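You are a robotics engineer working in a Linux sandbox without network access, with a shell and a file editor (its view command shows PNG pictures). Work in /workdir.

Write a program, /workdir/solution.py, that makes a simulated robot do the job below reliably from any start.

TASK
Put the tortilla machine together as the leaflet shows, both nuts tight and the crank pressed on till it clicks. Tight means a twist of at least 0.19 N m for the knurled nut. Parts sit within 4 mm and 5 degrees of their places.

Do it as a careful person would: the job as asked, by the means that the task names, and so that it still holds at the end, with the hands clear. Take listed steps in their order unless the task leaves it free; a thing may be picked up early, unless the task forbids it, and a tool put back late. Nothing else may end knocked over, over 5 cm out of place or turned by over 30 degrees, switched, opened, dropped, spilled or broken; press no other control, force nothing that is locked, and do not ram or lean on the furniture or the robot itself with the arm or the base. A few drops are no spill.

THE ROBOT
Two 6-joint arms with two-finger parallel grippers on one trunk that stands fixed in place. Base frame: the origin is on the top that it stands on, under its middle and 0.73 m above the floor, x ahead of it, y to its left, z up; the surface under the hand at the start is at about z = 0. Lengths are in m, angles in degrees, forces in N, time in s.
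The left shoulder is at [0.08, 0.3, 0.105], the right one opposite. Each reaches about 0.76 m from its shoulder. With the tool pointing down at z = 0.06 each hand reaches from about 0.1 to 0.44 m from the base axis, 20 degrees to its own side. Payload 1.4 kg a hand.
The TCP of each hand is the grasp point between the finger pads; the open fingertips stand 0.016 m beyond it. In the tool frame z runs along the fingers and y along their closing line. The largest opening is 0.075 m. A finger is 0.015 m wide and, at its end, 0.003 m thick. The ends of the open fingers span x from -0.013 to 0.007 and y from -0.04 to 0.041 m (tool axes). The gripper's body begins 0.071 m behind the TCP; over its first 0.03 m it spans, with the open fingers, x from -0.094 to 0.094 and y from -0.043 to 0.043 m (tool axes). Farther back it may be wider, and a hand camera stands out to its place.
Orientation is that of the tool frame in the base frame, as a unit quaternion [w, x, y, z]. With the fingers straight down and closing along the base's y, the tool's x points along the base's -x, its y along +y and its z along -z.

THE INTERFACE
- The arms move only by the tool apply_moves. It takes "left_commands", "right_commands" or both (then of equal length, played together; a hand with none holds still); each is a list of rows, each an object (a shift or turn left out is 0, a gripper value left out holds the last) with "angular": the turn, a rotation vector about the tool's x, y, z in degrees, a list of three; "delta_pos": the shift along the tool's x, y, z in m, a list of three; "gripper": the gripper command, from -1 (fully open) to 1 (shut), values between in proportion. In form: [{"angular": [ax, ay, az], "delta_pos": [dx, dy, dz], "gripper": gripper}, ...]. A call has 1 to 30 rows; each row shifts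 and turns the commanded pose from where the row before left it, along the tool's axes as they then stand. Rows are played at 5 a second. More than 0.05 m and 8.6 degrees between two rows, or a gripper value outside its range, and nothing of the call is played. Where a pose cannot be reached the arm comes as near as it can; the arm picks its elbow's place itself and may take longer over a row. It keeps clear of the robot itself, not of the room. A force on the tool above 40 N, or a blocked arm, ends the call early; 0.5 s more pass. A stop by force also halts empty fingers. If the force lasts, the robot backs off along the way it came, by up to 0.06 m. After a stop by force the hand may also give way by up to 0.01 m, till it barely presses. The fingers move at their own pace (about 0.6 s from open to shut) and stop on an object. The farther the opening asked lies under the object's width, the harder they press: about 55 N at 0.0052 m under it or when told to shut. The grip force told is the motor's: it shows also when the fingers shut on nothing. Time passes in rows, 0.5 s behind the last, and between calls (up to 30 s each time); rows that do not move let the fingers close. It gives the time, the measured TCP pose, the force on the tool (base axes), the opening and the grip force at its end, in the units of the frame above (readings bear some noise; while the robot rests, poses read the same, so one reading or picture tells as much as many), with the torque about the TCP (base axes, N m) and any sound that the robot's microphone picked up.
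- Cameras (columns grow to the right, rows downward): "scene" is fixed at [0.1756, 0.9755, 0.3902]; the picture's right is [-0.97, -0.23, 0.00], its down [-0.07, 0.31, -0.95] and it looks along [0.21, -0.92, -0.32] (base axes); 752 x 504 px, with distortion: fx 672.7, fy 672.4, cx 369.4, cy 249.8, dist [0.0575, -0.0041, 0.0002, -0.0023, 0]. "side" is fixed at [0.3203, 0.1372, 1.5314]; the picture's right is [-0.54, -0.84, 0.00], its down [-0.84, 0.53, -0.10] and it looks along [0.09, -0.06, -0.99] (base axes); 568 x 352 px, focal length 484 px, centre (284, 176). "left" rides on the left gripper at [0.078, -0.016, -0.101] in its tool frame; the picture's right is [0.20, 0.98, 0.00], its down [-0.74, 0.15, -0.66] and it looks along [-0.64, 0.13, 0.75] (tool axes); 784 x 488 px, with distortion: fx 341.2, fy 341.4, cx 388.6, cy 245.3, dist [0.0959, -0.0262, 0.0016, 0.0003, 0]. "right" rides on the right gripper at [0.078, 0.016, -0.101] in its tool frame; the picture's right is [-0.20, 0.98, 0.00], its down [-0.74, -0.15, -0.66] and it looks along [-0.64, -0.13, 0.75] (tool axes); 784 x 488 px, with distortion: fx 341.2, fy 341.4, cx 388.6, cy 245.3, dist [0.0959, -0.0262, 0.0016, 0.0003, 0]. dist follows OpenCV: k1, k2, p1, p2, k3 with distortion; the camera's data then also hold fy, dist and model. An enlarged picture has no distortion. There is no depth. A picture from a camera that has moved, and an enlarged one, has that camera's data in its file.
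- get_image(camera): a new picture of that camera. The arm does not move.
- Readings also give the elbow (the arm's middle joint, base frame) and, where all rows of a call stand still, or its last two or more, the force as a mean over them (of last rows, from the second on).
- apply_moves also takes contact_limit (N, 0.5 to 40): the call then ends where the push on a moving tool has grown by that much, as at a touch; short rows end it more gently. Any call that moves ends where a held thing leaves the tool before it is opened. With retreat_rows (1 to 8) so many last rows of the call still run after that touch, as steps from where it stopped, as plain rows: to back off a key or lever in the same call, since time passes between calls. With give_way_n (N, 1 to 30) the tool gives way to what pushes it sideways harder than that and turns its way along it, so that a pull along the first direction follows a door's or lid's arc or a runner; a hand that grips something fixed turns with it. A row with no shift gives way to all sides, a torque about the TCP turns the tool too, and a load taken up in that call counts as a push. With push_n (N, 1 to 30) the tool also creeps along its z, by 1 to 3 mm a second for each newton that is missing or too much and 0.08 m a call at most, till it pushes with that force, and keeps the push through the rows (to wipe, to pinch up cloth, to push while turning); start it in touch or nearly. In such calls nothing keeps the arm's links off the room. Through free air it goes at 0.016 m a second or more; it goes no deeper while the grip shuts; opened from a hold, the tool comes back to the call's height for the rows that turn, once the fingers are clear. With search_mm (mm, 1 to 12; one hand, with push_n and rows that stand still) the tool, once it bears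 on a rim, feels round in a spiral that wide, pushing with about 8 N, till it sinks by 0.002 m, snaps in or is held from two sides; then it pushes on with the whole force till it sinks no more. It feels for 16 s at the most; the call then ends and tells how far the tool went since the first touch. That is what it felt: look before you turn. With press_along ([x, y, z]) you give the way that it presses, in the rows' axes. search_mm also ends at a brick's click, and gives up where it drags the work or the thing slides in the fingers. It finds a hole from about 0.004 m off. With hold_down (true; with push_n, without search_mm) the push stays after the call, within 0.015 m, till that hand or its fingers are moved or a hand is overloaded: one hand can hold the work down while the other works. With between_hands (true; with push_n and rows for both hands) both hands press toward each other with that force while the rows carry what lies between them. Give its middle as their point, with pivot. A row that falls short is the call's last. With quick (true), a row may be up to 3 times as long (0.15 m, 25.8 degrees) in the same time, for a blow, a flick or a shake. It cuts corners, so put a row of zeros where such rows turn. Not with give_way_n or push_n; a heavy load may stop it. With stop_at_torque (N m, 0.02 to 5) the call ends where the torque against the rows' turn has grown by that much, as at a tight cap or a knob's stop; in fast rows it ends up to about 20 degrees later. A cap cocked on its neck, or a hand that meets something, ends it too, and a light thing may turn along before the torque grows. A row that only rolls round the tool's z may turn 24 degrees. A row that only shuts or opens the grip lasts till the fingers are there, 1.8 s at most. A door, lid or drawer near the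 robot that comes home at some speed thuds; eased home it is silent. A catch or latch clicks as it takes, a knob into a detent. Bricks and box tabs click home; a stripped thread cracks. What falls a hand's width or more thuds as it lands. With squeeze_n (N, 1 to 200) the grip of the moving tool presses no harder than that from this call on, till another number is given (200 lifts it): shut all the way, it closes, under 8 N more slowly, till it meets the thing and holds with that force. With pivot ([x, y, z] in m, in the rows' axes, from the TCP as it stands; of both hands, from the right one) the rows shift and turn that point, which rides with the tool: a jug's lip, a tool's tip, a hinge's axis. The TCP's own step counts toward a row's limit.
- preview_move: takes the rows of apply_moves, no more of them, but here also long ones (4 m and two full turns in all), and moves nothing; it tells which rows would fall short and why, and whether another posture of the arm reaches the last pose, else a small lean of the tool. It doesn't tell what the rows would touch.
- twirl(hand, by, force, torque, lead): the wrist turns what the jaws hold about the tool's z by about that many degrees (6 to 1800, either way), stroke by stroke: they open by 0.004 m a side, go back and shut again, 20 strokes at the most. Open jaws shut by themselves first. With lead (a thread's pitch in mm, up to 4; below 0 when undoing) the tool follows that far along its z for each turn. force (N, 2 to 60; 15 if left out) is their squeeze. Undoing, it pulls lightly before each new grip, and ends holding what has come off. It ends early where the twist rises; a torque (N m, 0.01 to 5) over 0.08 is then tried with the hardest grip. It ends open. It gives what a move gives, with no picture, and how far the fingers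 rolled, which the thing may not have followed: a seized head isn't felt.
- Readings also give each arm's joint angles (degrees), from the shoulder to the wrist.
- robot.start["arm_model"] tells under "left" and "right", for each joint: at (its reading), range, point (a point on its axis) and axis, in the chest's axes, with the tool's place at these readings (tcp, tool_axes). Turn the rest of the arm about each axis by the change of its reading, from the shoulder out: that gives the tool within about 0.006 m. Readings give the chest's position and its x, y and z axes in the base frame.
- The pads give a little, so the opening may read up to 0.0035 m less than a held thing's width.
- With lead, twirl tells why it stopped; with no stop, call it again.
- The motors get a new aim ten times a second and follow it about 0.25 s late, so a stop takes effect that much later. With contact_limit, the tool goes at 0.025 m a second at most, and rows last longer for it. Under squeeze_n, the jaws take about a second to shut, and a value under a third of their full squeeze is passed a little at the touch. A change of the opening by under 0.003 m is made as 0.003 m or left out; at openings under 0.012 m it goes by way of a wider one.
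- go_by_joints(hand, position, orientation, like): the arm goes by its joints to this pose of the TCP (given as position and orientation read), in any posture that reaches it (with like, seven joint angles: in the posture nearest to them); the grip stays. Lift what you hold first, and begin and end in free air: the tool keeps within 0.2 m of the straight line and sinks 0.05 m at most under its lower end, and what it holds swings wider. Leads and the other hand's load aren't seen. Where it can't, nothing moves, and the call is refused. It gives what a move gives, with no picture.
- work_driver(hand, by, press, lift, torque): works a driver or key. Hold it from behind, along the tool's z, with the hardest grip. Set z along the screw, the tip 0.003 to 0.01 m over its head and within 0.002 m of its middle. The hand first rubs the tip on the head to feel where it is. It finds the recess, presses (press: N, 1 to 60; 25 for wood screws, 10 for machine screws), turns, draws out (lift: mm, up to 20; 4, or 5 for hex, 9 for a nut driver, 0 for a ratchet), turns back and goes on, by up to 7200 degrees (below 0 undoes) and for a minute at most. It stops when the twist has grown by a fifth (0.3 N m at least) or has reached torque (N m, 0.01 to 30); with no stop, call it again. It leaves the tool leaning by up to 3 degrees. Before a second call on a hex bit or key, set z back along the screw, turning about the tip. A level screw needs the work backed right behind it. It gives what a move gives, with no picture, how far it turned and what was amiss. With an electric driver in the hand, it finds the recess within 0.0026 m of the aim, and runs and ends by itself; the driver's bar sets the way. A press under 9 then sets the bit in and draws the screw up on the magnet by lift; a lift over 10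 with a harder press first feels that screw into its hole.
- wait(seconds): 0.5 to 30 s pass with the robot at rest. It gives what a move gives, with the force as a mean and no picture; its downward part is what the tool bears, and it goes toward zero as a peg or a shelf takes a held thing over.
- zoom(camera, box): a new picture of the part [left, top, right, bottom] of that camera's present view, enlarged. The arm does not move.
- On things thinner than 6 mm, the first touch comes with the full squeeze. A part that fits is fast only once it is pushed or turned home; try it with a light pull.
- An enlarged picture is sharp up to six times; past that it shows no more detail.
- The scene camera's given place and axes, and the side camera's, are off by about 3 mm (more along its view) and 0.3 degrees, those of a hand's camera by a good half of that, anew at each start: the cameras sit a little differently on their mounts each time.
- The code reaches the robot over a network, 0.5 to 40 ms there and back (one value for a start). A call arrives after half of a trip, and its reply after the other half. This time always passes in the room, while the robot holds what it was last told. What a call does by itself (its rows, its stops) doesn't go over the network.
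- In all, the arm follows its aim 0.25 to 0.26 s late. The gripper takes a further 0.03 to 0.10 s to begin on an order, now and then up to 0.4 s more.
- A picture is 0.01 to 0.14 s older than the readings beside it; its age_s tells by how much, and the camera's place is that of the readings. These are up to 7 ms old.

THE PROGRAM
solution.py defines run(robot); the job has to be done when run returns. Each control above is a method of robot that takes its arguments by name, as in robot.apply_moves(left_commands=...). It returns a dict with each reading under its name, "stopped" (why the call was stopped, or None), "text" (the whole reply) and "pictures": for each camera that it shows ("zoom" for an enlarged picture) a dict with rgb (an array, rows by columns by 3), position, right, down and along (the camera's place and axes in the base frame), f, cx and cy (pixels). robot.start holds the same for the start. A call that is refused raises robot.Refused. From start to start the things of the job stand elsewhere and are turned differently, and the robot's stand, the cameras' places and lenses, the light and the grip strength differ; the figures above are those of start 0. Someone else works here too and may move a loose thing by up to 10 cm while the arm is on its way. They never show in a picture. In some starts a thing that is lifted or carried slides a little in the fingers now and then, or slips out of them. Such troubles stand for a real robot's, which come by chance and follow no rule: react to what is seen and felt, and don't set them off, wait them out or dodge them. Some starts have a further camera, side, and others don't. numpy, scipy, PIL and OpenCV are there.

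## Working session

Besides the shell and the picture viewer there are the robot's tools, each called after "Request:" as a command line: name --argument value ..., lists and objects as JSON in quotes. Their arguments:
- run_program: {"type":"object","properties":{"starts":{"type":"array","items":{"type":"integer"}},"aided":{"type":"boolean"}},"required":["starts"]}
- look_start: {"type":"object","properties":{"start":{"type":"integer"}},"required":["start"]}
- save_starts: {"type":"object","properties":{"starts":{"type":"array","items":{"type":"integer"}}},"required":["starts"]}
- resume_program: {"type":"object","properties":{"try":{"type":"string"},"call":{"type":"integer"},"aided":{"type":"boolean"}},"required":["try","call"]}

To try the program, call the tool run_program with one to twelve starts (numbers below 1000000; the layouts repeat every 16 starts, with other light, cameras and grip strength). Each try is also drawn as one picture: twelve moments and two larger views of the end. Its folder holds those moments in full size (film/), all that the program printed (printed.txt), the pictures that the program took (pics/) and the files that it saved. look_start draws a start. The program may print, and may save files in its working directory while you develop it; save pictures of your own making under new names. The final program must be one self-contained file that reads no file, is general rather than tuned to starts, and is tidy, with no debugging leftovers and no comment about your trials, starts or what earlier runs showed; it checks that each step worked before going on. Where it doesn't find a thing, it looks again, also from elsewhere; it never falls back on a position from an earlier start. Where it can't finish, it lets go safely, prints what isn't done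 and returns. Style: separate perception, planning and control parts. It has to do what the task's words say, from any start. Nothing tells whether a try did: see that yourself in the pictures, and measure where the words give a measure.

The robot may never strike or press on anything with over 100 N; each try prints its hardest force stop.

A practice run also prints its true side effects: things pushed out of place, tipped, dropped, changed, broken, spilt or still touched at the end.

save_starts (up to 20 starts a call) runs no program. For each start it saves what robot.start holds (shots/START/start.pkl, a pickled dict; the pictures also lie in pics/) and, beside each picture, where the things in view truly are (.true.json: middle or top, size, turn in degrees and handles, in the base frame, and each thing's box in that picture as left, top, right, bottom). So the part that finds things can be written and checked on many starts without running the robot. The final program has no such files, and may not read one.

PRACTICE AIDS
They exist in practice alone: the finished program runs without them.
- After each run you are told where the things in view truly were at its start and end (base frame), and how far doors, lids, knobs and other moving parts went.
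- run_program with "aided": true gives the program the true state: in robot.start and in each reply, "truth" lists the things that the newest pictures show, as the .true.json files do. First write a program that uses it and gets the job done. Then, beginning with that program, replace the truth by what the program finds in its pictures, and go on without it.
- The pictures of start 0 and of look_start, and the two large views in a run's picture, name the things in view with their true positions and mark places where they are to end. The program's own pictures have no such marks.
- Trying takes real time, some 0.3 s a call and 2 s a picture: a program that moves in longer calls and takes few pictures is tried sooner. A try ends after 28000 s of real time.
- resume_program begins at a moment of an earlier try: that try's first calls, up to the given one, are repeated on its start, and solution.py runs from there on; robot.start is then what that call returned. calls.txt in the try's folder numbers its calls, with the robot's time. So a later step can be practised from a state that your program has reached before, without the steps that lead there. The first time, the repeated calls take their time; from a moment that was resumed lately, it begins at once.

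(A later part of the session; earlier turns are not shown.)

View /workdir/v/a.jpg

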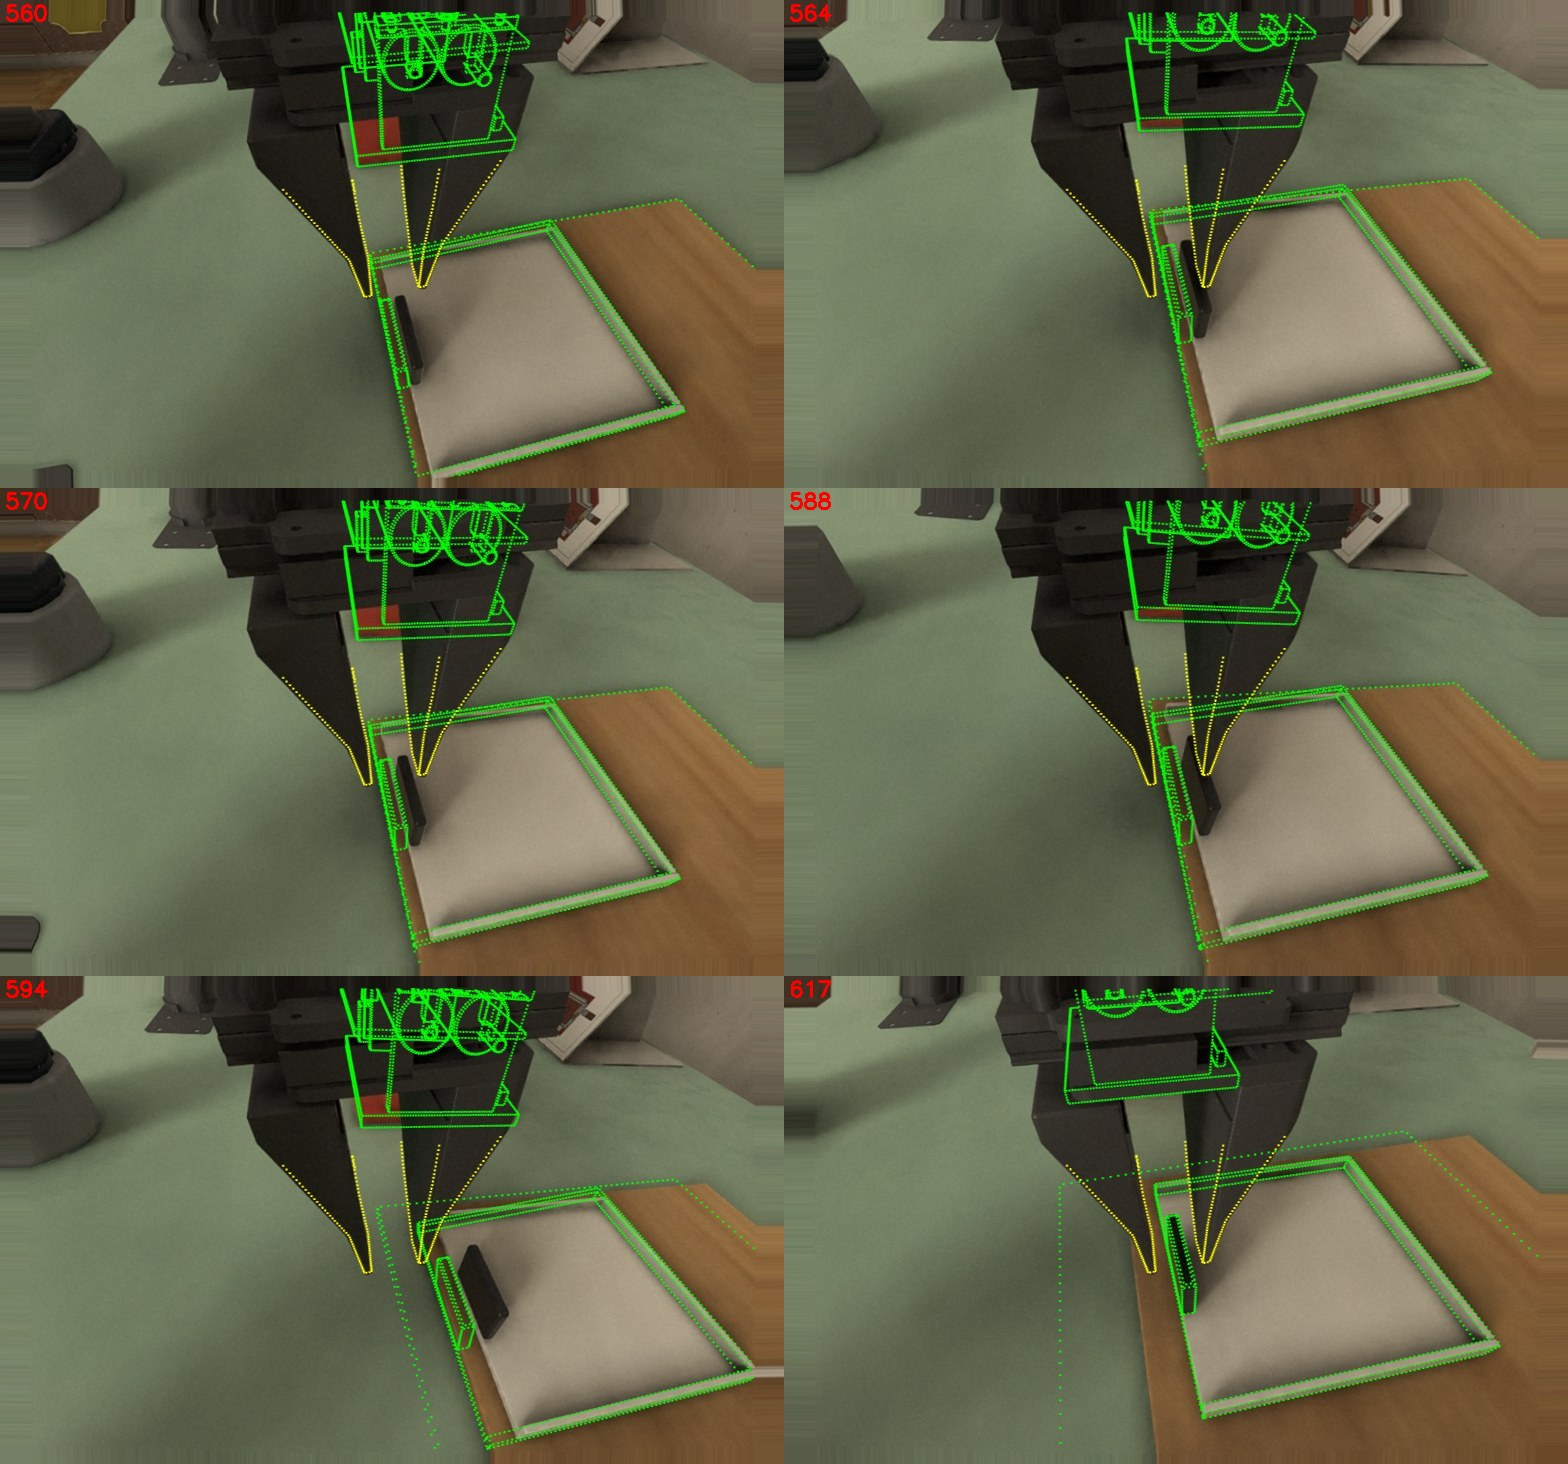

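```bash
cd /workdir && wc -l src/*.py && cat src/i_job.py
```

```text
   227 src/a_geom.py
   170 src/b_models.py
    96 src/c_kin.py
   306 src/d_vision.py
   179 src/e_world.py
   334 src/f_sight.py
   603 src/g_plan.py
   130 src/h_control.py
   642 src/i_job.py
  2687 total


# =============================================================================
# Control: handling single parts
# =============================================================================

class Lost(Trouble):
    """A part is not where it was believed to be."""

    def __init__(self, thing, symptom="is not where it was"):
        super().__init__(f"the {thing.kind.name} {symptom}")
        self.thing = thing


class Jammed(Trouble):
    """A part does not go into its seat."""


class Worker:
    """Looks for parts, takes them and sets them into seats."""

    PARK = np.array([-30, -8, 92, 83, 90, 0.0])
    OUTLOOKS = np.array([[50, -19, 110, 85, 90, 0], [60, -8, 92, 83, 90, 0], [38, 6, 83, 84, 90, 0],
                         [20, -8, 92, 83, 90, 0], [5, 5, 84, 84, 90, 0], [-28, 6, 83, 84, 90, 0],
                         [-25, -19, 110, 85, 90, 0], [-25, -8, 92, 83, 90, 0]], float)
    ASIDE = np.array([9, 0, 0, 0, 8, 25.0])
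    LEVEL = {"left": np.array([50, -30, 85, 68, 90, 0.0]), "right": np.array([12, -30, 85, 68, 90, 0.0])}
    MOVED, NUDGED = spread(7, 7, 2, 1, 1, 7), spread(2.5, 2.5, 0.1, 0.05, 0.05, 1)
    SLID, UNSURE = spread(5, 0.5, 5, 2, 8, 2), spread(3, 3, 5, 3, 3, 3)

    def __init__(self, robot):
        self.world = World(robot.start)
        self.sight = Sight(self.world, robot.start)
        self.hands = Hands(robot, self.world)
        self.shunned, self.grasp = set(), None

    @property
    def frame(self):
        return self.world.all(FRAME)[0]

    # --- moving and looking ---

    def move(self, hand, q, opening=None):
        """Brings a hand to joint angles by a free way."""
        space = Space(self.world, hand, self.world.load(hand))
        widest = max(opening or 0, self.world.tools[hand].opening)
        self.hands.travel(hand, space.path(self.hands.wish[hand], q, widest), opening)

    def park(self, hand):
        """Takes a hand aside, unless it holds something."""
        if stride(self.hands.wish[hand], self.PARK) > 40 * MM and self.world.load(hand) is None:
            self.move(hand, self.PARK)

    def go(self, hand, q, opening=None):
        """Parks the other hand and moves this one."""
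        self.park(other_hand(hand))
        self.move(hand, q, opening)

    def look(self, hand, thing=None, slack=None):
        """Takes a picture; tells whether it shows the thing where it is believed to be, or within the slack."""
        view = self.sight.view(hand, self.hands.picture(hand))
        found = self.sight.track_all(hand, view, thing, slack)
        return found is not None and found.taken

    def spot(self, hand, thing, slack):
        """Looks at a thing near a hand, if need be from the other side; tells whether it was seen."""
        if self.look(hand, thing, slack):
            return True
        other = other_hand(hand)
        before = self.hands.wish[other]
        seen = self.post_lookout(other, thing) and self.look(other, thing, slack)
        self.move(other, before)
        return seen

    def confirm(self, hand, thing, slack):
        if not self.spot(hand, thing, slack):
            raise Lost(thing)

    def look_again(self, thing):
        """Looks at a thing from above on either side; tells whether it was seen."""
        self.world.loosen(thing, self.UNSURE)
        seen = False
        for hand in HANDS:
            self.park(other_hand(hand))
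            seen |= self.post_lookout(hand, thing) and self.look(hand, thing)
        return seen

    def shot(self, hand, q):
        self.go(hand, q, 0.0)
        picture = self.hands.picture(hand)
        self.sight.calibrate(hand, picture)
        view = self.sight.view(hand, picture)
        self.sight.track_all(hand, view)
        return Shot(self.sight, hand, view)

    def survey(self):
        """Looks over the whole table and finds the frame and the parts."""
        for hand, tool in self.world.tools.items():
            self.hands.travel(hand, [np.r_[tool.q[0], -2, 88, 82, 90, 0], self.PARK], 0.0)
        shots = [[self.shot(hand, q) for q in (self.LEVEL[hand], *self.OUTLOOKS)] for hand in HANDS]
        self.sight.discover_missing([shot for series in shots for shot in series[1:]])
        if not self.world.all(FRAME):
            self.sight.discover_missing([self.shot(hand, q + self.ASIDE) for hand in HANDS for q in self.OUTLOOKS])
        if not self.world.all(FRAME):
            raise Trouble("the frame is not to be seen")
        self.sight.discover_rack([series[0] for series in shots])
        if self.world.rack is None:
            self.sight.discover_rack([self.shot(hand, self.LEVEL[hand] - [18, 4, 0, 0, 0, 0]) for hand in HANDS])
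        if self.sight.missing():
            self.sweep([])

    def search(self, near):
        """Looks for what is missing, first about a point and then all over the table."""
        views, shots = viewpoints(self.world, near), []
        for count, reach, proof in ((3, 0.16, Sight.PLAIN), (4, 0.3, 1.3 * Sight.PLAIN)):
            tour = sorted(itertools.islice(views, count), key=lambda view: (view[0], view[1][0]))
            shots += [self.shot(*view) for view in tour]
            area = [np.clip([middle - reach, middle + reach], *ends) for middle, ends in zip(near, TABLE)]
            self.sight.discover_missing(shots, area, proof)
            if not self.sight.missing():
                return
        self.sweep(shots[::3], 5)

    def sweep(self, shots, count=8):
        """Looks over the whole table for what is missing, from new places."""
        for hand in HANDS:
            postures = DICE.permutation(self.OUTLOOKS + DICE.uniform(-1, 1, self.OUTLOOKS.shape) * self.ASIDE)[:count]
            shots += [self.shot(hand, q) for q in sorted(postures, key=first)
                      if Space(self.world, hand, alone=True).room(q, 0.0) > 10 * MM]
        self.sight.discover_missing(shots)

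    # --- taking ---

    def approach(self, thing, seat, grips=None, choose=choose_grasp):
        """Brings a hand near a thing and makes sure where it lies; returns the grasp."""
        for _ in range(4):
            grasp = choose(self.world, thing, seat, grips, self.shunned)
            if grasp is None:
                return None
            tool, planned = self.world.tools[grasp.hand], self.world.between(self.frame, thing)[0]
            self.go(grasp.hand, tool.joints_at(grasp.poses(tool, thing)[2]), grasp.opening)
            self.find_near(grasp.hand, thing)
            length, angle = gap(planned, self.world.between(self.frame, thing)[0])
            if length < 4 * MM and angle < 6:
                break
        self.hands.glide(grasp.hand, grasp.poses(tool, thing)[1])
        self.find_near(grasp.hand, thing)
        return grasp

    def find_near(self, hand, thing):
        """Looks at a thing before a hand; one that the other hand holds may be largely hidden."""
        if not self.look(hand, thing, self.MOVED / (10 if thing.held else 1)) and not thing.held:
            raise Lost(thing)

    def take(self, thing, grasp):
        """Grips a thing from near by and lifts it, or takes it from the other hand."""
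        world, hands, hand = self.world, self.hands, grasp.hand
        tool = world.tools[hand]
        hands.settle(hand, grasp.poses(tool, thing)[1], MM, 1)
        hands.glide(hand, grasp.poses(tool, thing)[0], 4 * MM)
        hands.settle(hand, grasp.poses(tool, thing)[0], MM, 1)
        if self.sight.stand(thing.kind) is not None:
            world.attach(self.sight.stand(thing.kind), None)
        lifted = grasp.poses(tool, thing)[3]
        opening = hands.set_fingers(hand, 0.0)
        if not grasp.held_at(opening) or opening > grasp.grip.width + 2 * MM:
            self.let_go(hand, thing, grasp.grip)
            raise Lost(thing)
        off = to_twist(inverse(tool.pose) @ thing.pose @ grasp.grip.place) * [1, 0, 1, 0, 1, 0]
        given, self.grasp = thing.held and self.grasp, grasp
        world.reset(thing, from_twist(off) @ inverse(grasp.grip.place),
                    grasp.in_part_axes(spread(0.8, 0.3, 0.8, 1.2, 1.2, 1.2)), tool)
        world.loosen(tool, Tool.REST)
        hands.bear(hand, carry(thing.place, thing.kind.shape.centre), -thing.kind.weight * EZ)
        for other in world.things:
            if other.parent is None and other is not self.frame and gap(other.pose, tool.pose)[0] < 0.3:
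                world.loosen(other, in_level_axes(other.pose, self.NUDGED))
        if given:
            self.let_go(given.hand, thing, given.grip)
            self.park(given.hand)
        hands.glide(hand, lifted, 5 * MM)
        self.check_hold(thing, grasp)

    def check_hold(self, thing, grasp):
        """Looks how the thing now sits in the fingers."""
        self.world.loosen(thing, grasp.in_part_axes(spread(0.3, 0.05, 0.3, 0.2, 0.4, 0.2)))
        if not grasp.held_at(self.world.tools[grasp.hand].opening):
            raise Lost(thing)
        self.spot(grasp.hand, thing, grasp.in_part_axes(self.SLID))

    # --- setting down ---

    def goal(self, thing, seat, grasp, height):
        """The tool's pose at which the thing held is that far from its seat."""
        return seat.pose(self.frame, grasp.variant, height) @ inverse(thing.place)

    def post_lookout(self, hand, thing):
        """Brings the idle hand to where its camera sees a thing from the other side; tells whether it could."""
        q = choose_lookout(self.world, hand, thing)
        if q is not None:
            self.move(hand, q, 0.0)
        return q is not None

    def line_up(self, thing, seat, grasp, watched):
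        """Brings the thing held before its seat, looking and correcting until it is in line."""
        for _ in range(3):
            self.hands.settle(grasp.hand, self.goal(thing, seat, grasp, seat.stops[-1]), 0.8 * MM, 2)
            self.check_hold(thing, grasp)
            if watched:
                self.world.loosen(self.world.tools[grasp.hand], Tool.REST / 2)
                self.look(other_hand(grasp.hand), thing)
            wanted = seat.pose(self.frame, grasp.variant, seat.stops[-1])
            aside = np.linalg.norm(np.cross((thing.pose - wanted)[:3, 3], self.frame.pose[:3, :3] @ seat.way_out))
            if mismatch(thing.kind, thing.pose, wanted) < seat.play and aside < seat.aim:
                break

    def lower(self, thing, seat, grasp, start, end):
        """Moves the thing held toward its seat; returns the height at which it came to rest."""
        tool, way = self.world.tools[grasp.hand], self.frame.pose[:3, :3] @ seat.way_out
        count = int(np.ceil((start - end) / (5 * MM)))
        for height in np.linspace(start, end, count + 1)[1:]:
            goal = self.goal(thing, seat, grasp, height)
            self.hands.glide(grasp.hand, goal, 2.5 * MM, pressing=True)
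            lag = (tool.pose[:3, 3] - goal[:3, 3]) @ way
            if lag > 2.8 * MM:
                break
        return height + lag

    def wiggle(self, thing, seat, grasp, height):
        """Presses lightly and circles until the thing sinks; tells whether it did."""
        tool, way = self.world.tools[grasp.hand], self.frame.pose[:3, :3] @ unit(seat.way_out)
        first_axis = unit(np.cross(way, [1, 0.3, 0.2]))
        pressed = self.goal(thing, seat, grasp, height - 4 * MM)
        for radius in np.array([1.5, 2.7, 4, 5.5]) * MM:
            turns = [turn(*angle * way)[:3, :3] for angle in range(0, 361, 36)]
            ring = [pose(radius * axes @ first_axis) @ pressed for axes in turns]
            self.hands.play(grasp.hand, tool.joints_at(np.array(ring + [pressed])), pressing=True)
            if (tool.pose[:3, 3] - pressed[:3, 3]) @ way < 2 * MM:
                return True
        return False

    def insert(self, thing, seat, grasp):
        """Brings the thing held from before its seat into it."""
        watched = not self.sight.saw_machine and self.post_lookout(other_hand(grasp.hand), thing)
        for _ in range(4):
            self.line_up(thing, seat, grasp, watched)
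            height = self.lower(thing, seat, grasp, seat.stops[-1], grasp.release - MM)
            for _ in range(3):
                if height < grasp.release + seat.play or not self.wiggle(thing, seat, grasp, height):
                    break
                height = self.lower(thing, seat, grasp, height - 2 * MM, grasp.release - MM)
            self.hands.relax(grasp.hand)
            self.check_hold(thing, grasp)
            leeway = seat.play * (1.75 if height < grasp.release + seat.play else 1.2)
            if mismatch(thing.kind, thing.pose, seat.pose(self.frame, grasp.variant, grasp.release)) < leeway:
                return
            self.hands.glide(grasp.hand, self.goal(thing, seat, grasp, seat.stops[-1]), 4 * MM)
            watched = watched or self.post_lookout(other_hand(grasp.hand), thing)
        raise Jammed(f"the {seat.name} does not go in")

    def press(self, thing, seat, grasp):
        """Presses the thing held into its seat, ever harder, until it clicks."""
        hands, hand, clicks = self.hands, grasp.hand, self.hands.clicks
        way = self.frame.pose[:3, :3] @ seat.way_out
        q = self.world.tools[hand].joints_at(self.goal(thing, seat, grasp, -2 * MM))

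        def press_with(force):
            hands.bear(hand, thing.place[:3, 3], force * way - thing.kind.weight * EZ)
            hands.play(hand, [q] * 2, pressing=True, lead=False)

        with contextlib.suppress(Trouble):
            for hardest in range(2, 30, 2):
                press_with(hardest)
                if hands.clicks > clicks:
                    break
            for force in range(hardest - 6, 0, -6):
                press_with(force)
        hands.bear(hand, carry(thing.place, thing.kind.shape.centre), -thing.kind.weight * EZ)
        hands.relax(hand)
        if hands.clicks == clicks:
            raise Trouble(f"the {seat.name} does not click")

    def let_go(self, hand, thing, grip):
        """Opens the fingers as far as there is room, and draws the hand back."""
        tool, space = self.world.tools[hand], Space(self.world, hand, without=[thing])
        openings = [grip.width + spare * MM for spare in (11, 8, 6)]
        opening = next((wide for wide in openings if space.room(tool.q, wide) > 1.5 * MM), grip.width + 4 * MM)
        self.hands.bear(hand)
        self.hands.play(hand, [self.hands.wish[hand]] * 4, opening, pressing=True)
        self.world.loosen(tool, Tool.REST)
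        self.withdraw(hand)

    def withdraw(self, hand):
        tool = self.world.tools[hand]
        back = np.array([tool.pose @ shift(z=-step * MM) for step in (6, 12, 18, 25, 32)])
        self.hands.play(hand, tool.joints_at(leaned(tool, back, tool.pose[:3, 3], 12)))

    def bring(self, thing, seat):
        """Takes a thing and leaves it in a seat; tells whether there was a way to do so."""
< truncated lines 311-360 >
...width + 7 * MM

    def poses(self, angles, rise=0.0):
        middle = upright(self.nut.pose, self.nut.pose[2, 3] + rise)
        return np.array([middle @ turn(z=angle) @ self.grip.place for angle in angles])

    def above(self, share=0.0):
        """Joint angles from which the hand goes down onto the nut, that share of the way along the arc."""
        start = self.poses([self.arc[int(share * (len(self.arc) - 1))]])
        return self.tool.joints_at(leaned(self.tool, start @ shift(z=-22 * MM), start[0, :3, 3], 12)[0])

    def play(self, opening, poses, **options):
        rows = self.hands.rows(self.hand, self.tool.joints_at(poses), quick=True)
        return self.hands.send(self.hand, [self.hands.finger_row(opening), *rows, {}], quick=True, **options)

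    def turn(self):
        """Grips the nut and turns it; tells whether it held out against the twist for tight."""
        return self.play(0.0, self.poses(self.arc[1:]), **({"stop_at_torque": self.TIGHT} if self.sense > 0 else {}))

    def swing_back(self, lowest):
        """Lets go of the nut and goes back over it to the start of the arc."""
        reached = np.argmin([gap(self.tool.pose, there)[1] for there in self.poses(self.arc)])
        done = self.arc[reached::-1]
        self.nut.place[2, 3] = max(self.nut.place[2, 3] - self.sense * self.PITCH * np.ptp(done) / 360, lowest)
        self.play(self.opening, np.vstack([self.poses(done[:1], 4 * MM), self.poses(done[::2], 7 * MM),
                                           *(self.poses(done[-1:], rise * MM) for rise in (7, 3.5, 1))]))
        self.hands.resume_from_reading(self.hand, 0.4)


def misfit(bars, places):
    """How far the hopper's pins would at best be off the holes of the bars, were these at those places."""
    holes = np.array([[-40, 0, 26.7], [40, 0, 26.7]]) * MM
    pins, lies = (np.vstack([carry(place, holes) for place in poses]) for poses in ([bar.home for bar in bars], places))
    return np.linalg.norm((carry(level_fit(pins, lies), pins) - lies)[:, :2], axis=1).max()


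def mismatch(kind, place, wanted):
    """How far the farthest corner of a part is from where it is wanted."""
    corners = kind.shape.corners
    return np.linalg.norm(carry(nearest_twin(kind, place, wanted), corners) - carry(wanted, corners), axis=1).max()


# =============================================================================
# Control: the leaflet's steps
# =============================================================================

class Job(Worker):
    """Puts the machine together step by step, and tries a step again when it goes wrong."""

    ASKEW, PIN_PLAY, TRIES = spread(0.5, 1, 0.1, 0.2, 0.05, 2), 0.75 * MM, 8

    def __init__(self, robot):
        super().__init__(robot)
        self.seats, self.unseen = leaflet(), None

    def spare_part(self, seat):
        """The part, not yet built in, that is easiest to bring to a seat."""
        used = [other.part for other in self.seats]
        if all(thing in used for thing in self.world.all(seat.kind)):
            self.search(self.sight.last_seen.get(seat.kind, self.frame.pose[:3, 3]))
        things = [thing for thing in self.world.all(seat.kind) if thing not in used]
        if not things:
            raise Trouble(f"no {seat.name} is to be seen")
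        things = [thing for thing in things if gap(self.frame.pose @ seat.place, thing.pose)[0] < 30 * MM] or things
        grasps = [choose_grasp(self.world, thing, seat) for thing in things]
        return min(zip((np.inf if grasp is None else grasp.cost for grasp in grasps), things), key=first)

    def sits(self, thing, seat):
        """Whether a part has got into its seat, or on from there toward its home."""
        place = inverse(seat.offset()) @ self.world.between(self.frame, thing)[0]
        if thing.kind is CRANK:
            place = nearest_twin(WHITE, place, seat.place)
        start = pose(seat.way_out * seat.early[1] * (seat.way_out[2] < 1)) @ seat.place
        off = min(mismatch(thing.kind, place, blend(start, seat.home, share)) for share in np.linspace(0, 1, 30))
        return off < 2 * seat.play + 0.5 * MM

    def fit(self, seat):
        cost, thing = self.spare_part(seat)
        if not self.sits(thing, seat):
            if cost > 9 and seat.kind is not GUARD:
                self.bring(thing, lay_by(self.world, thing))
            if not (self.bring(thing, seat)
                    or self.look_again(thing) and (self.bring(thing, seat) or self.hand_over(thing, seat))):
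                raise Lost(thing, "cannot be gripped where it seems to lie")
        if not self.sits(thing, seat):
            self.look_again(thing)
        if not self.sits(thing, seat):
            raise Trouble(f"the {seat.name} does not sit right")
        seat.part = thing

    def straighten(self, seat, aside):
        """Sets a bar straight on its wall, that far to the side, by gripping it where it should lie."""
        bar, hands = seat.part, self.hands
        along = (seat.lie() - seat.home)[0, 3]
        there = seat.only(seat.home, shift(along, aside) @ seat.home @ inverse(seat.lie()) @ bar.place, EZ)
        grasp = self.approach(bar, there)
        if grasp is None:
            return
        hands.glide(grasp.hand, there.pose(self.frame, grasp.variant) @ grasp.grip.place, 4 * MM)
        self.look(grasp.hand, bar)
        hands.settle(grasp.hand, there.pose(self.frame, grasp.variant) @ grasp.grip.place, 0.3 * MM)
        hands.set_fingers(grasp.hand, 0.0)
        self.let_go(grasp.hand, bar, grasp.grip)
        bar.place = there.place @ grasp.variant
        self.world.loosen(bar, self.ASKEW)
        self.look(grasp.hand, bar, 4 * self.ASKEW)

    def screw_down(self, seat, bar):
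        """Runs a nut down its stud until it is tight, and looks from two sides how the bar then lies."""
        nut, strokes, resisted = seat.part, Strokes(self.hands, seat.part, 1), 0
        self.go(strokes.hand, strokes.above(), strokes.opening)
        for count in range(30):
            low = (nut.place - seat.home)[2, 3] < 2.2 * MM
            if count % 3 == 0 or low and not resisted:
                self.world.loosen(bar, self.ASKEW / 4)
                self.confirm(strokes.hand, nut, spread(1, 1, 2, 2, 2, 0.1))
                self.world.loosen(nut, spread(0.05, 0.05, 0.6, 0.1, 0.1, 0.01))
            if count == 0:
                self.hands.glide(strokes.hand, strokes.poses(strokes.arc[:1], MM)[0], 5 * MM)
            resisted = resisted + 1 if strokes.turn() and low else 0
            if resisted == 2:
                break
            strokes.swing_back(seat.home[2, 3])
        else:
            raise Trouble("the nut does not get tight")
        self.let_go(strokes.hand, nut, strokes.grip)
        self.world.loosen(bar, self.ASKEW / 4)
        self.look(strokes.hand, bar, 6 * self.ASKEW)
        for share in (0.5, 1.0):
            self.move(strokes.hand, strokes.above(share))
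            self.look(strokes.hand, bar)

    def slacken(self, seat):
        """Undoes a nut by about a turn."""
        strokes = Strokes(self.hands, seat.part, -1)
        self.go(strokes.hand, strokes.above(), strokes.opening)
        self.confirm(strokes.hand, seat.part, spread(1, 1, 2, 2, 2, 0.1))
        self.hands.glide(strokes.hand, strokes.poses(strokes.arc[:1], MM)[0], 5 * MM)
        for _ in range(2):
            strokes.turn()
            strokes.swing_back(seat.home[2, 3])
        self.withdraw(strokes.hand)

    def tighten(self, seat):
        """Tightens a nut, with its bar lying so that the hopper's pins will find their holes."""
        bars = sorted((other for other in self.seats if other.kind is BAR), key=lambda bar: gap(bar.home, seat.home)[0])
        fixed, aim = any(other.done for other in self.seats if other.kind is NUT), None
        for corrections_left in (2, 1, 0):
            self.screw_down(seat, bars[0].part)
            aside = np.clip((bars[fixed].lie() - bars[fixed].home)[1, 3], -0.7 * MM, 0.7 * MM)
            places = [bars[0].lie(), bars[1].lie() if fixed else shift(y=aside) @ bars[1].home]
            if misfit(bars, places) < self.PIN_PLAY / np.sqrt(seat.tries) or not corrections_left:
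                return
            drift = 0.0 if aim is None else (places[0] - bars[0].home)[1, 3] - aim
            aim = np.clip(aside * fixed - drift, -1.5 * MM, 1.5 * MM)
            self.slacken(seat)
            self.straighten(bars[0], aim)

    def push(self, seat, point, direction):
        """Pushes a part against the stop at its home, with the shut fingers on a point (mm) of it."""
        thing, hands = seat.part, self.hands
        home = seat.only(seat.home, pose(seat.home[:3, 3], thing.place[:3, :3]), -direction)
        grasp = self.approach(thing, home, pokes(thing.kind, point, direction))
        if grasp is None:
            raise Trouble(f"there is no room to push the {seat.name}")
        hand, tool, way = grasp.hand, self.world.tools[grasp.hand], self.frame.pose[:3, :3] @ direction
        start = thing.pose @ grasp.grip.place
        length = (home.pose(self.frame, grasp.variant) - thing.pose)[:3, 3] @ way
        hands.settle(hand, pose(-4 * MM * way) @ start, MM, 1)
        for depth in np.linspace(0, length + 6 * MM, 2 + int(abs(length) / (5 * MM))):
            hands.glide(hand, pose(depth * way) @ start, 2.5 * MM, pressing=True)
            if depth - (tool.pose - start)[:3, 3] @ way > 4 * MM:
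                break
        hands.relax(hand)
        pushed = pose(direction * ((tool.pose - start)[:3, 3] @ way)) @ thing.place
        self.world.reset(thing, upright(pushed, seat.home[2, 3]), spread(2, 2, 0.2, 0.2, 0.2, 1.5), self.frame)
        hands.glide(hand, pose(-5 * MM * way) @ tool.pose, 4 * MM)
        self.withdraw(hand)
        self.confirm(hand, thing, spread(5, 5, 0.3, 0.3, 0.3, 3))
        if (seat.home - thing.place)[:3, 3] @ direction > 2.2 * MM:
            raise Trouble(f"the {seat.name} is not yet at its stop")

    def step(self, seat):
        if seat.part is None:
            self.fit(seat)
        if seat.kind is NUT:
            self.tighten(seat)
        elif seat.kind is SLIDE:
            self.push(seat, (-61.8, 0, 17), EX)

    def lose(self, thing):
        self.sight.forget(thing)
        for seat in self.seats:
            if seat.part is thing:
                seat.part, seat.done = None, False

    def free_hand(self, seat=None):
        """Gets rid of the part in the hand: at its seat once more, the next time at a lay-by, at last by feel alone."""
        grasp = self.grasp
        thing = grasp and self.world.load(grasp.hand)
        if thing is None:
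            return
        if grasp.held_at(self.hands.set_fingers(grasp.hand, 0.0)):
            grasp.failures += 1
            place, put = self.way_to_leave(thing, seat if grasp.failures == 1 else None)
            if grasp.failures <= 2:
                self.leave(thing, place, put)
                return
            self.go(grasp.hand, self.world.tools[grasp.hand].joints_at(self.goal(thing, place, put, place.stops[0])))
            self.lower(thing, place, put, place.stops[0], 0.0)
            self.let_go(grasp.hand, thing, grasp.grip)
        self.hands.bear(grasp.hand)
        if seat and seat.kind is thing.kind and gap(seat.pose(self.frame, grasp.variant), thing.pose)[0] < 40 * MM:
            self.world.reset(thing, seat.offset() @ seat.place @ grasp.variant, World.FLOOR, self.frame)
            self.unseen = thing
        else:
            self.lose(thing)

    def way_to_leave(self, thing, seat):
        """The seat, or else a lay-by, that the part held can be brought to, and how."""
        put = seat and seat.kind is thing.kind and choose_put(self.world, thing, seat, self.grasp)
        if put:
            return seat, put
        self.shunned.add((self.grasp.hand, self.grasp.grip))
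        stand = self.sight.stand(thing.kind) if self.grasp.failures <= 2 else None
        for rest in [0, *range(len(thing.kind.rests))]:
            place, stand = lay_by(self.world, thing, stand, rest), None
            put = choose_put(self.world, thing, place, self.grasp)
            if put is not None:
                return place, put
        raise Trouble(f"there is no place to set the {thing.kind.name} down")

    def attempt(self, seat):
        """Tries one step once, after clearing up what the last try left behind."""
        seat.tries += 1
        try:
            self.free_hand(seat)
            if self.unseen is not None and not (self.unseen.parent is self.frame and self.look_again(self.unseen)):
                self.lose(self.unseen)
            self.unseen = None
            if seat is self.next_seat():
                self.step(seat)
                seat.done = True
        except (Trouble, np.linalg.LinAlgError) as trouble:
            print(f"{seat.name}: {trouble}")
            if isinstance(trouble, Lost) and not trouble.thing.held:
                self.unseen = trouble.thing
            elif isinstance(trouble, Jammed) and seat.kind is HOPPER and self.grasp.failures == 1:
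                for other in self.seats:
                    other.done &= other.kind is not NUT

    def next_seat(self):
        return next((seat for seat in self.seats if not seat.done), None)

    def assemble(self):
        """Works on the first step that is not done, until all are or one has been tried too often."""
        while self.next_seat() is not None and self.next_seat().tries < self.TRIES:
            self.attempt(self.next_seat())
        return self.next_seat() is None

    def inspect(self):
        """Looks at the machine from both sides and notes the parts that have left their seats."""
        for seat in self.seats:
            self.world.loosen(seat.part, spread(1, 1, 1, 0.5, 0.5, 0.5))
        for hand in HANDS:
            middle = carry(self.frame.pose, FRAME.shape.centre)
            self.go(hand, min(self.OUTLOOKS, key=lambda q: blindness(self.world, hand, q, middle)), 0.0)
            self.look(hand)
        for seat in self.seats:
            seat.done = self.sits(seat.part, seat)

    def finish(self):
        """Sets down what a hand still holds and takes both hands clear."""
        for action in [self.free_hand] * 3 + [functools.partial(self.move, hand, self.PARK) for hand in HANDS]:
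            try:
                action()
            except Trouble as trouble:
                print(trouble)

    def carry_out(self):
        """Does the whole job; returns the names of the parts that are not in place."""
        try:
            self.survey()
            if self.assemble():
                self.inspect()
        except Trouble as trouble:
            print(trouble)
        self.finish()
        return [seat.name for seat in self.seats if not seat.done]


def run(robot):
    undone = Job(robot).carry_out()
    print("Not done: " + ", ".join(undone) if undone else "The tortilla machine is put together.")
```

```bash
cd /workdir && cat src/h_control.py
```

```text
# =============================================================================
# Control: moving the hands and taking pictures
# =============================================================================

class Trouble(Exception):
    """A step went wrong; it may be tried again."""


class Hands:
    """Sends rows to the robot and keeps the world up to date with its readings."""

    FRICTION = np.array([0.25, 0.28, 0.18, 0.22, 0.28, 0.28])
    DITHER, FULL_OPENING = 0.5, 0.075

    def __init__(self, robot, world):
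        self.robot, self.world, self.reply, self.clicks = robot, world, robot.start, 0
        self.aim = {hand: read_pose(robot.start, hand) for hand in HANDS}
        self.wish = {hand: world.tools[hand].q for hand in HANDS}
        self.lead = {hand: np.zeros(6) for hand in HANDS}
        self.burden = {hand: (np.zeros(3), np.zeros(3)) for hand in HANDS}

    def call(self, control, **arguments):
        try:
            self.reply = getattr(self.robot, control)(**arguments)
        except self.robot.Refused as refusal:
            raise Trouble(f"the robot refused a move ({refusal})") from refusal
        self.world.follow_reply(self.reply)
        self.clicks += any(sound in str(self.reply.get("heard")) for sound in ("snap", "click"))
        return self.reply

    def bear(self, hand, point=np.zeros(3), force=np.zeros(3)):
        """From the next rows on, the soft joints brace themselves against a force on a point of the tool."""
        self.burden[hand] = point, force

    def command(self, hand):
        """The pose to be commanded so that the arm comes to the joint angles wished."""
        q = self.wish[hand]
        return forward(hand, q + self.lead[hand] - yielding(hand, q, *self.burden[hand]))

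    def resume_from_reading(self, hand, share):
        """Shifts the belief about the commanded pose toward where the arm has come to rest."""
        self.wish[hand] = self.world.tools[hand].q
        self.aim[hand] = blend(self.aim[hand], self.command(hand), share)

    def rows(self, hand, joints, lead=True, quick=False):
        """Rows through those joint angles, each joint led by as much as its friction holds it back."""
        if slack(np.array(joints)).min() < -2:
            raise Trouble("a pose is out of reach")
        rows = []
        for q in joints:
            self.lead[hand] = lead * np.clip(self.lead[hand] + 2 * (q - self.wish[hand]), -self.FRICTION, self.FRICTION)
            self.wish[hand] = q
            start, goal = self.aim[hand], self.command(hand)
            length, angle = gap(start, goal)
            for share in np.linspace(0, 1, 2 + int(max(length / 0.045, angle / (24 if quick else 8))))[1:]:
                step = to_twist(inverse(self.aim[hand]) @ blend(start, goal, share))
                self.aim[hand] = self.aim[hand] @ from_twist(step)
                rows.append({"delta_pos": step[:3].tolist(), "angular": np.degrees(step[3:]).tolist()})
        return rows

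    def finger_row(self, opening):
        return {"gripper": float(np.clip(1 - 2 * opening / self.FULL_OPENING, -1, 1))}

    def send(self, hand, rows, **options):
        """Plays rows; tells whether the torque stop that was asked for ended them."""
        for first in range(0, len(rows), 30):
            stopped = self.call("apply_moves", **{hand + "_commands": rows[first:first + 30]}, **options)["stopped"]
            if stopped:
                self.lead[hand], self.wish[hand] = np.zeros(6), self.world.tools[hand].q
                self.aim[hand] = forward(hand, self.wish[hand])
                if "stop_at_torque" in options and "torque" in str(stopped):
                    return True
                raise Trouble(f"the {hand} hand was stopped ({stopped})")
        return False

    def play(self, hand, joints, opening=None, pressing=False, lead=True):
        """Moves through joint angles; unless it presses on something, an error that is left is made up for later."""
        rows = self.rows(hand, joints, lead)
        if opening is not None:
            rows[0].update(self.finger_row(opening))
        self.send(hand, rows)
        if not pressing:
            astray = gap(forward(hand, self.wish[hand]), forward(hand, self.world.tools[hand].q))[0]
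            self.resume_from_reading(hand, 0.4 if astray < 2 * MM else 0.9)

    def travel(self, hand, path, opening=None, pace=34 * MM):
        """Follows a path of joint angles, starting and ending gently."""
        joints = []
        for a, b in zip([self.wish[hand], *path], path):
            count = int(stride(a, b) / pace) + 3
            shares = np.cumsum(np.minimum(np.minimum(np.arange(count) + 1, count - np.arange(count)), 3))
            joints += [a + share / shares[-1] * (b - a) for share in shares]
        self.play(hand, joints, opening)

    def glide(self, hand, goal, pace=8 * MM, **options):
        """Moves the tool along a straight line to a true pose."""
        tool = self.world.tools[hand]
        start = tool.pose_at(self.wish[hand])
        length, angle = gap(start, goal)
        shares = np.linspace(0, 1, 2 + int(max(length, angle * 2 * MM) / pace))[1:]
        self.play(hand, tool.joints_at(np.array([blend(start, goal, share) for share in shares])), **options)

    def settle(self, hand, goal, within=0.5 * MM, tries=3):
        """Brings the tool to a true pose exactly; a fading dither frees the joints of their friction."""
        tool = self.world.tools[hand]
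        if gap(tool.pose, goal)[0] > 5 * MM:
            self.glide(hand, goal)
        for _ in range(tries):
            length, angle = gap(tool.pose, goal)
            if length < within and angle < 0.4:
                break
            dither = self.DITHER * np.linspace(1, 0, 7) * (-1) ** np.arange(7)
            self.play(hand, tool.joints_at(goal) + dither[:, None] * [1, 1, -1, 1, 1, 1], lead=False)

    def relax(self, hand):
        """Takes back the part of the command that only presses."""
        self.play(hand, [self.world.tools[hand].q] * 2, lead=False)

    def set_fingers(self, hand, opening):
        """Opens or shuts the fingers and returns the opening that they come to."""
        with contextlib.suppress(Trouble):
            self.send(hand, [self.finger_row(opening), {}])
        return self.reply[hand + "_opening"]

    def picture(self, hand):
        picture = self.robot.get_image(camera=hand)["pictures"][hand]
        self.world.follow_picture(hand, picture)
        return picture
```

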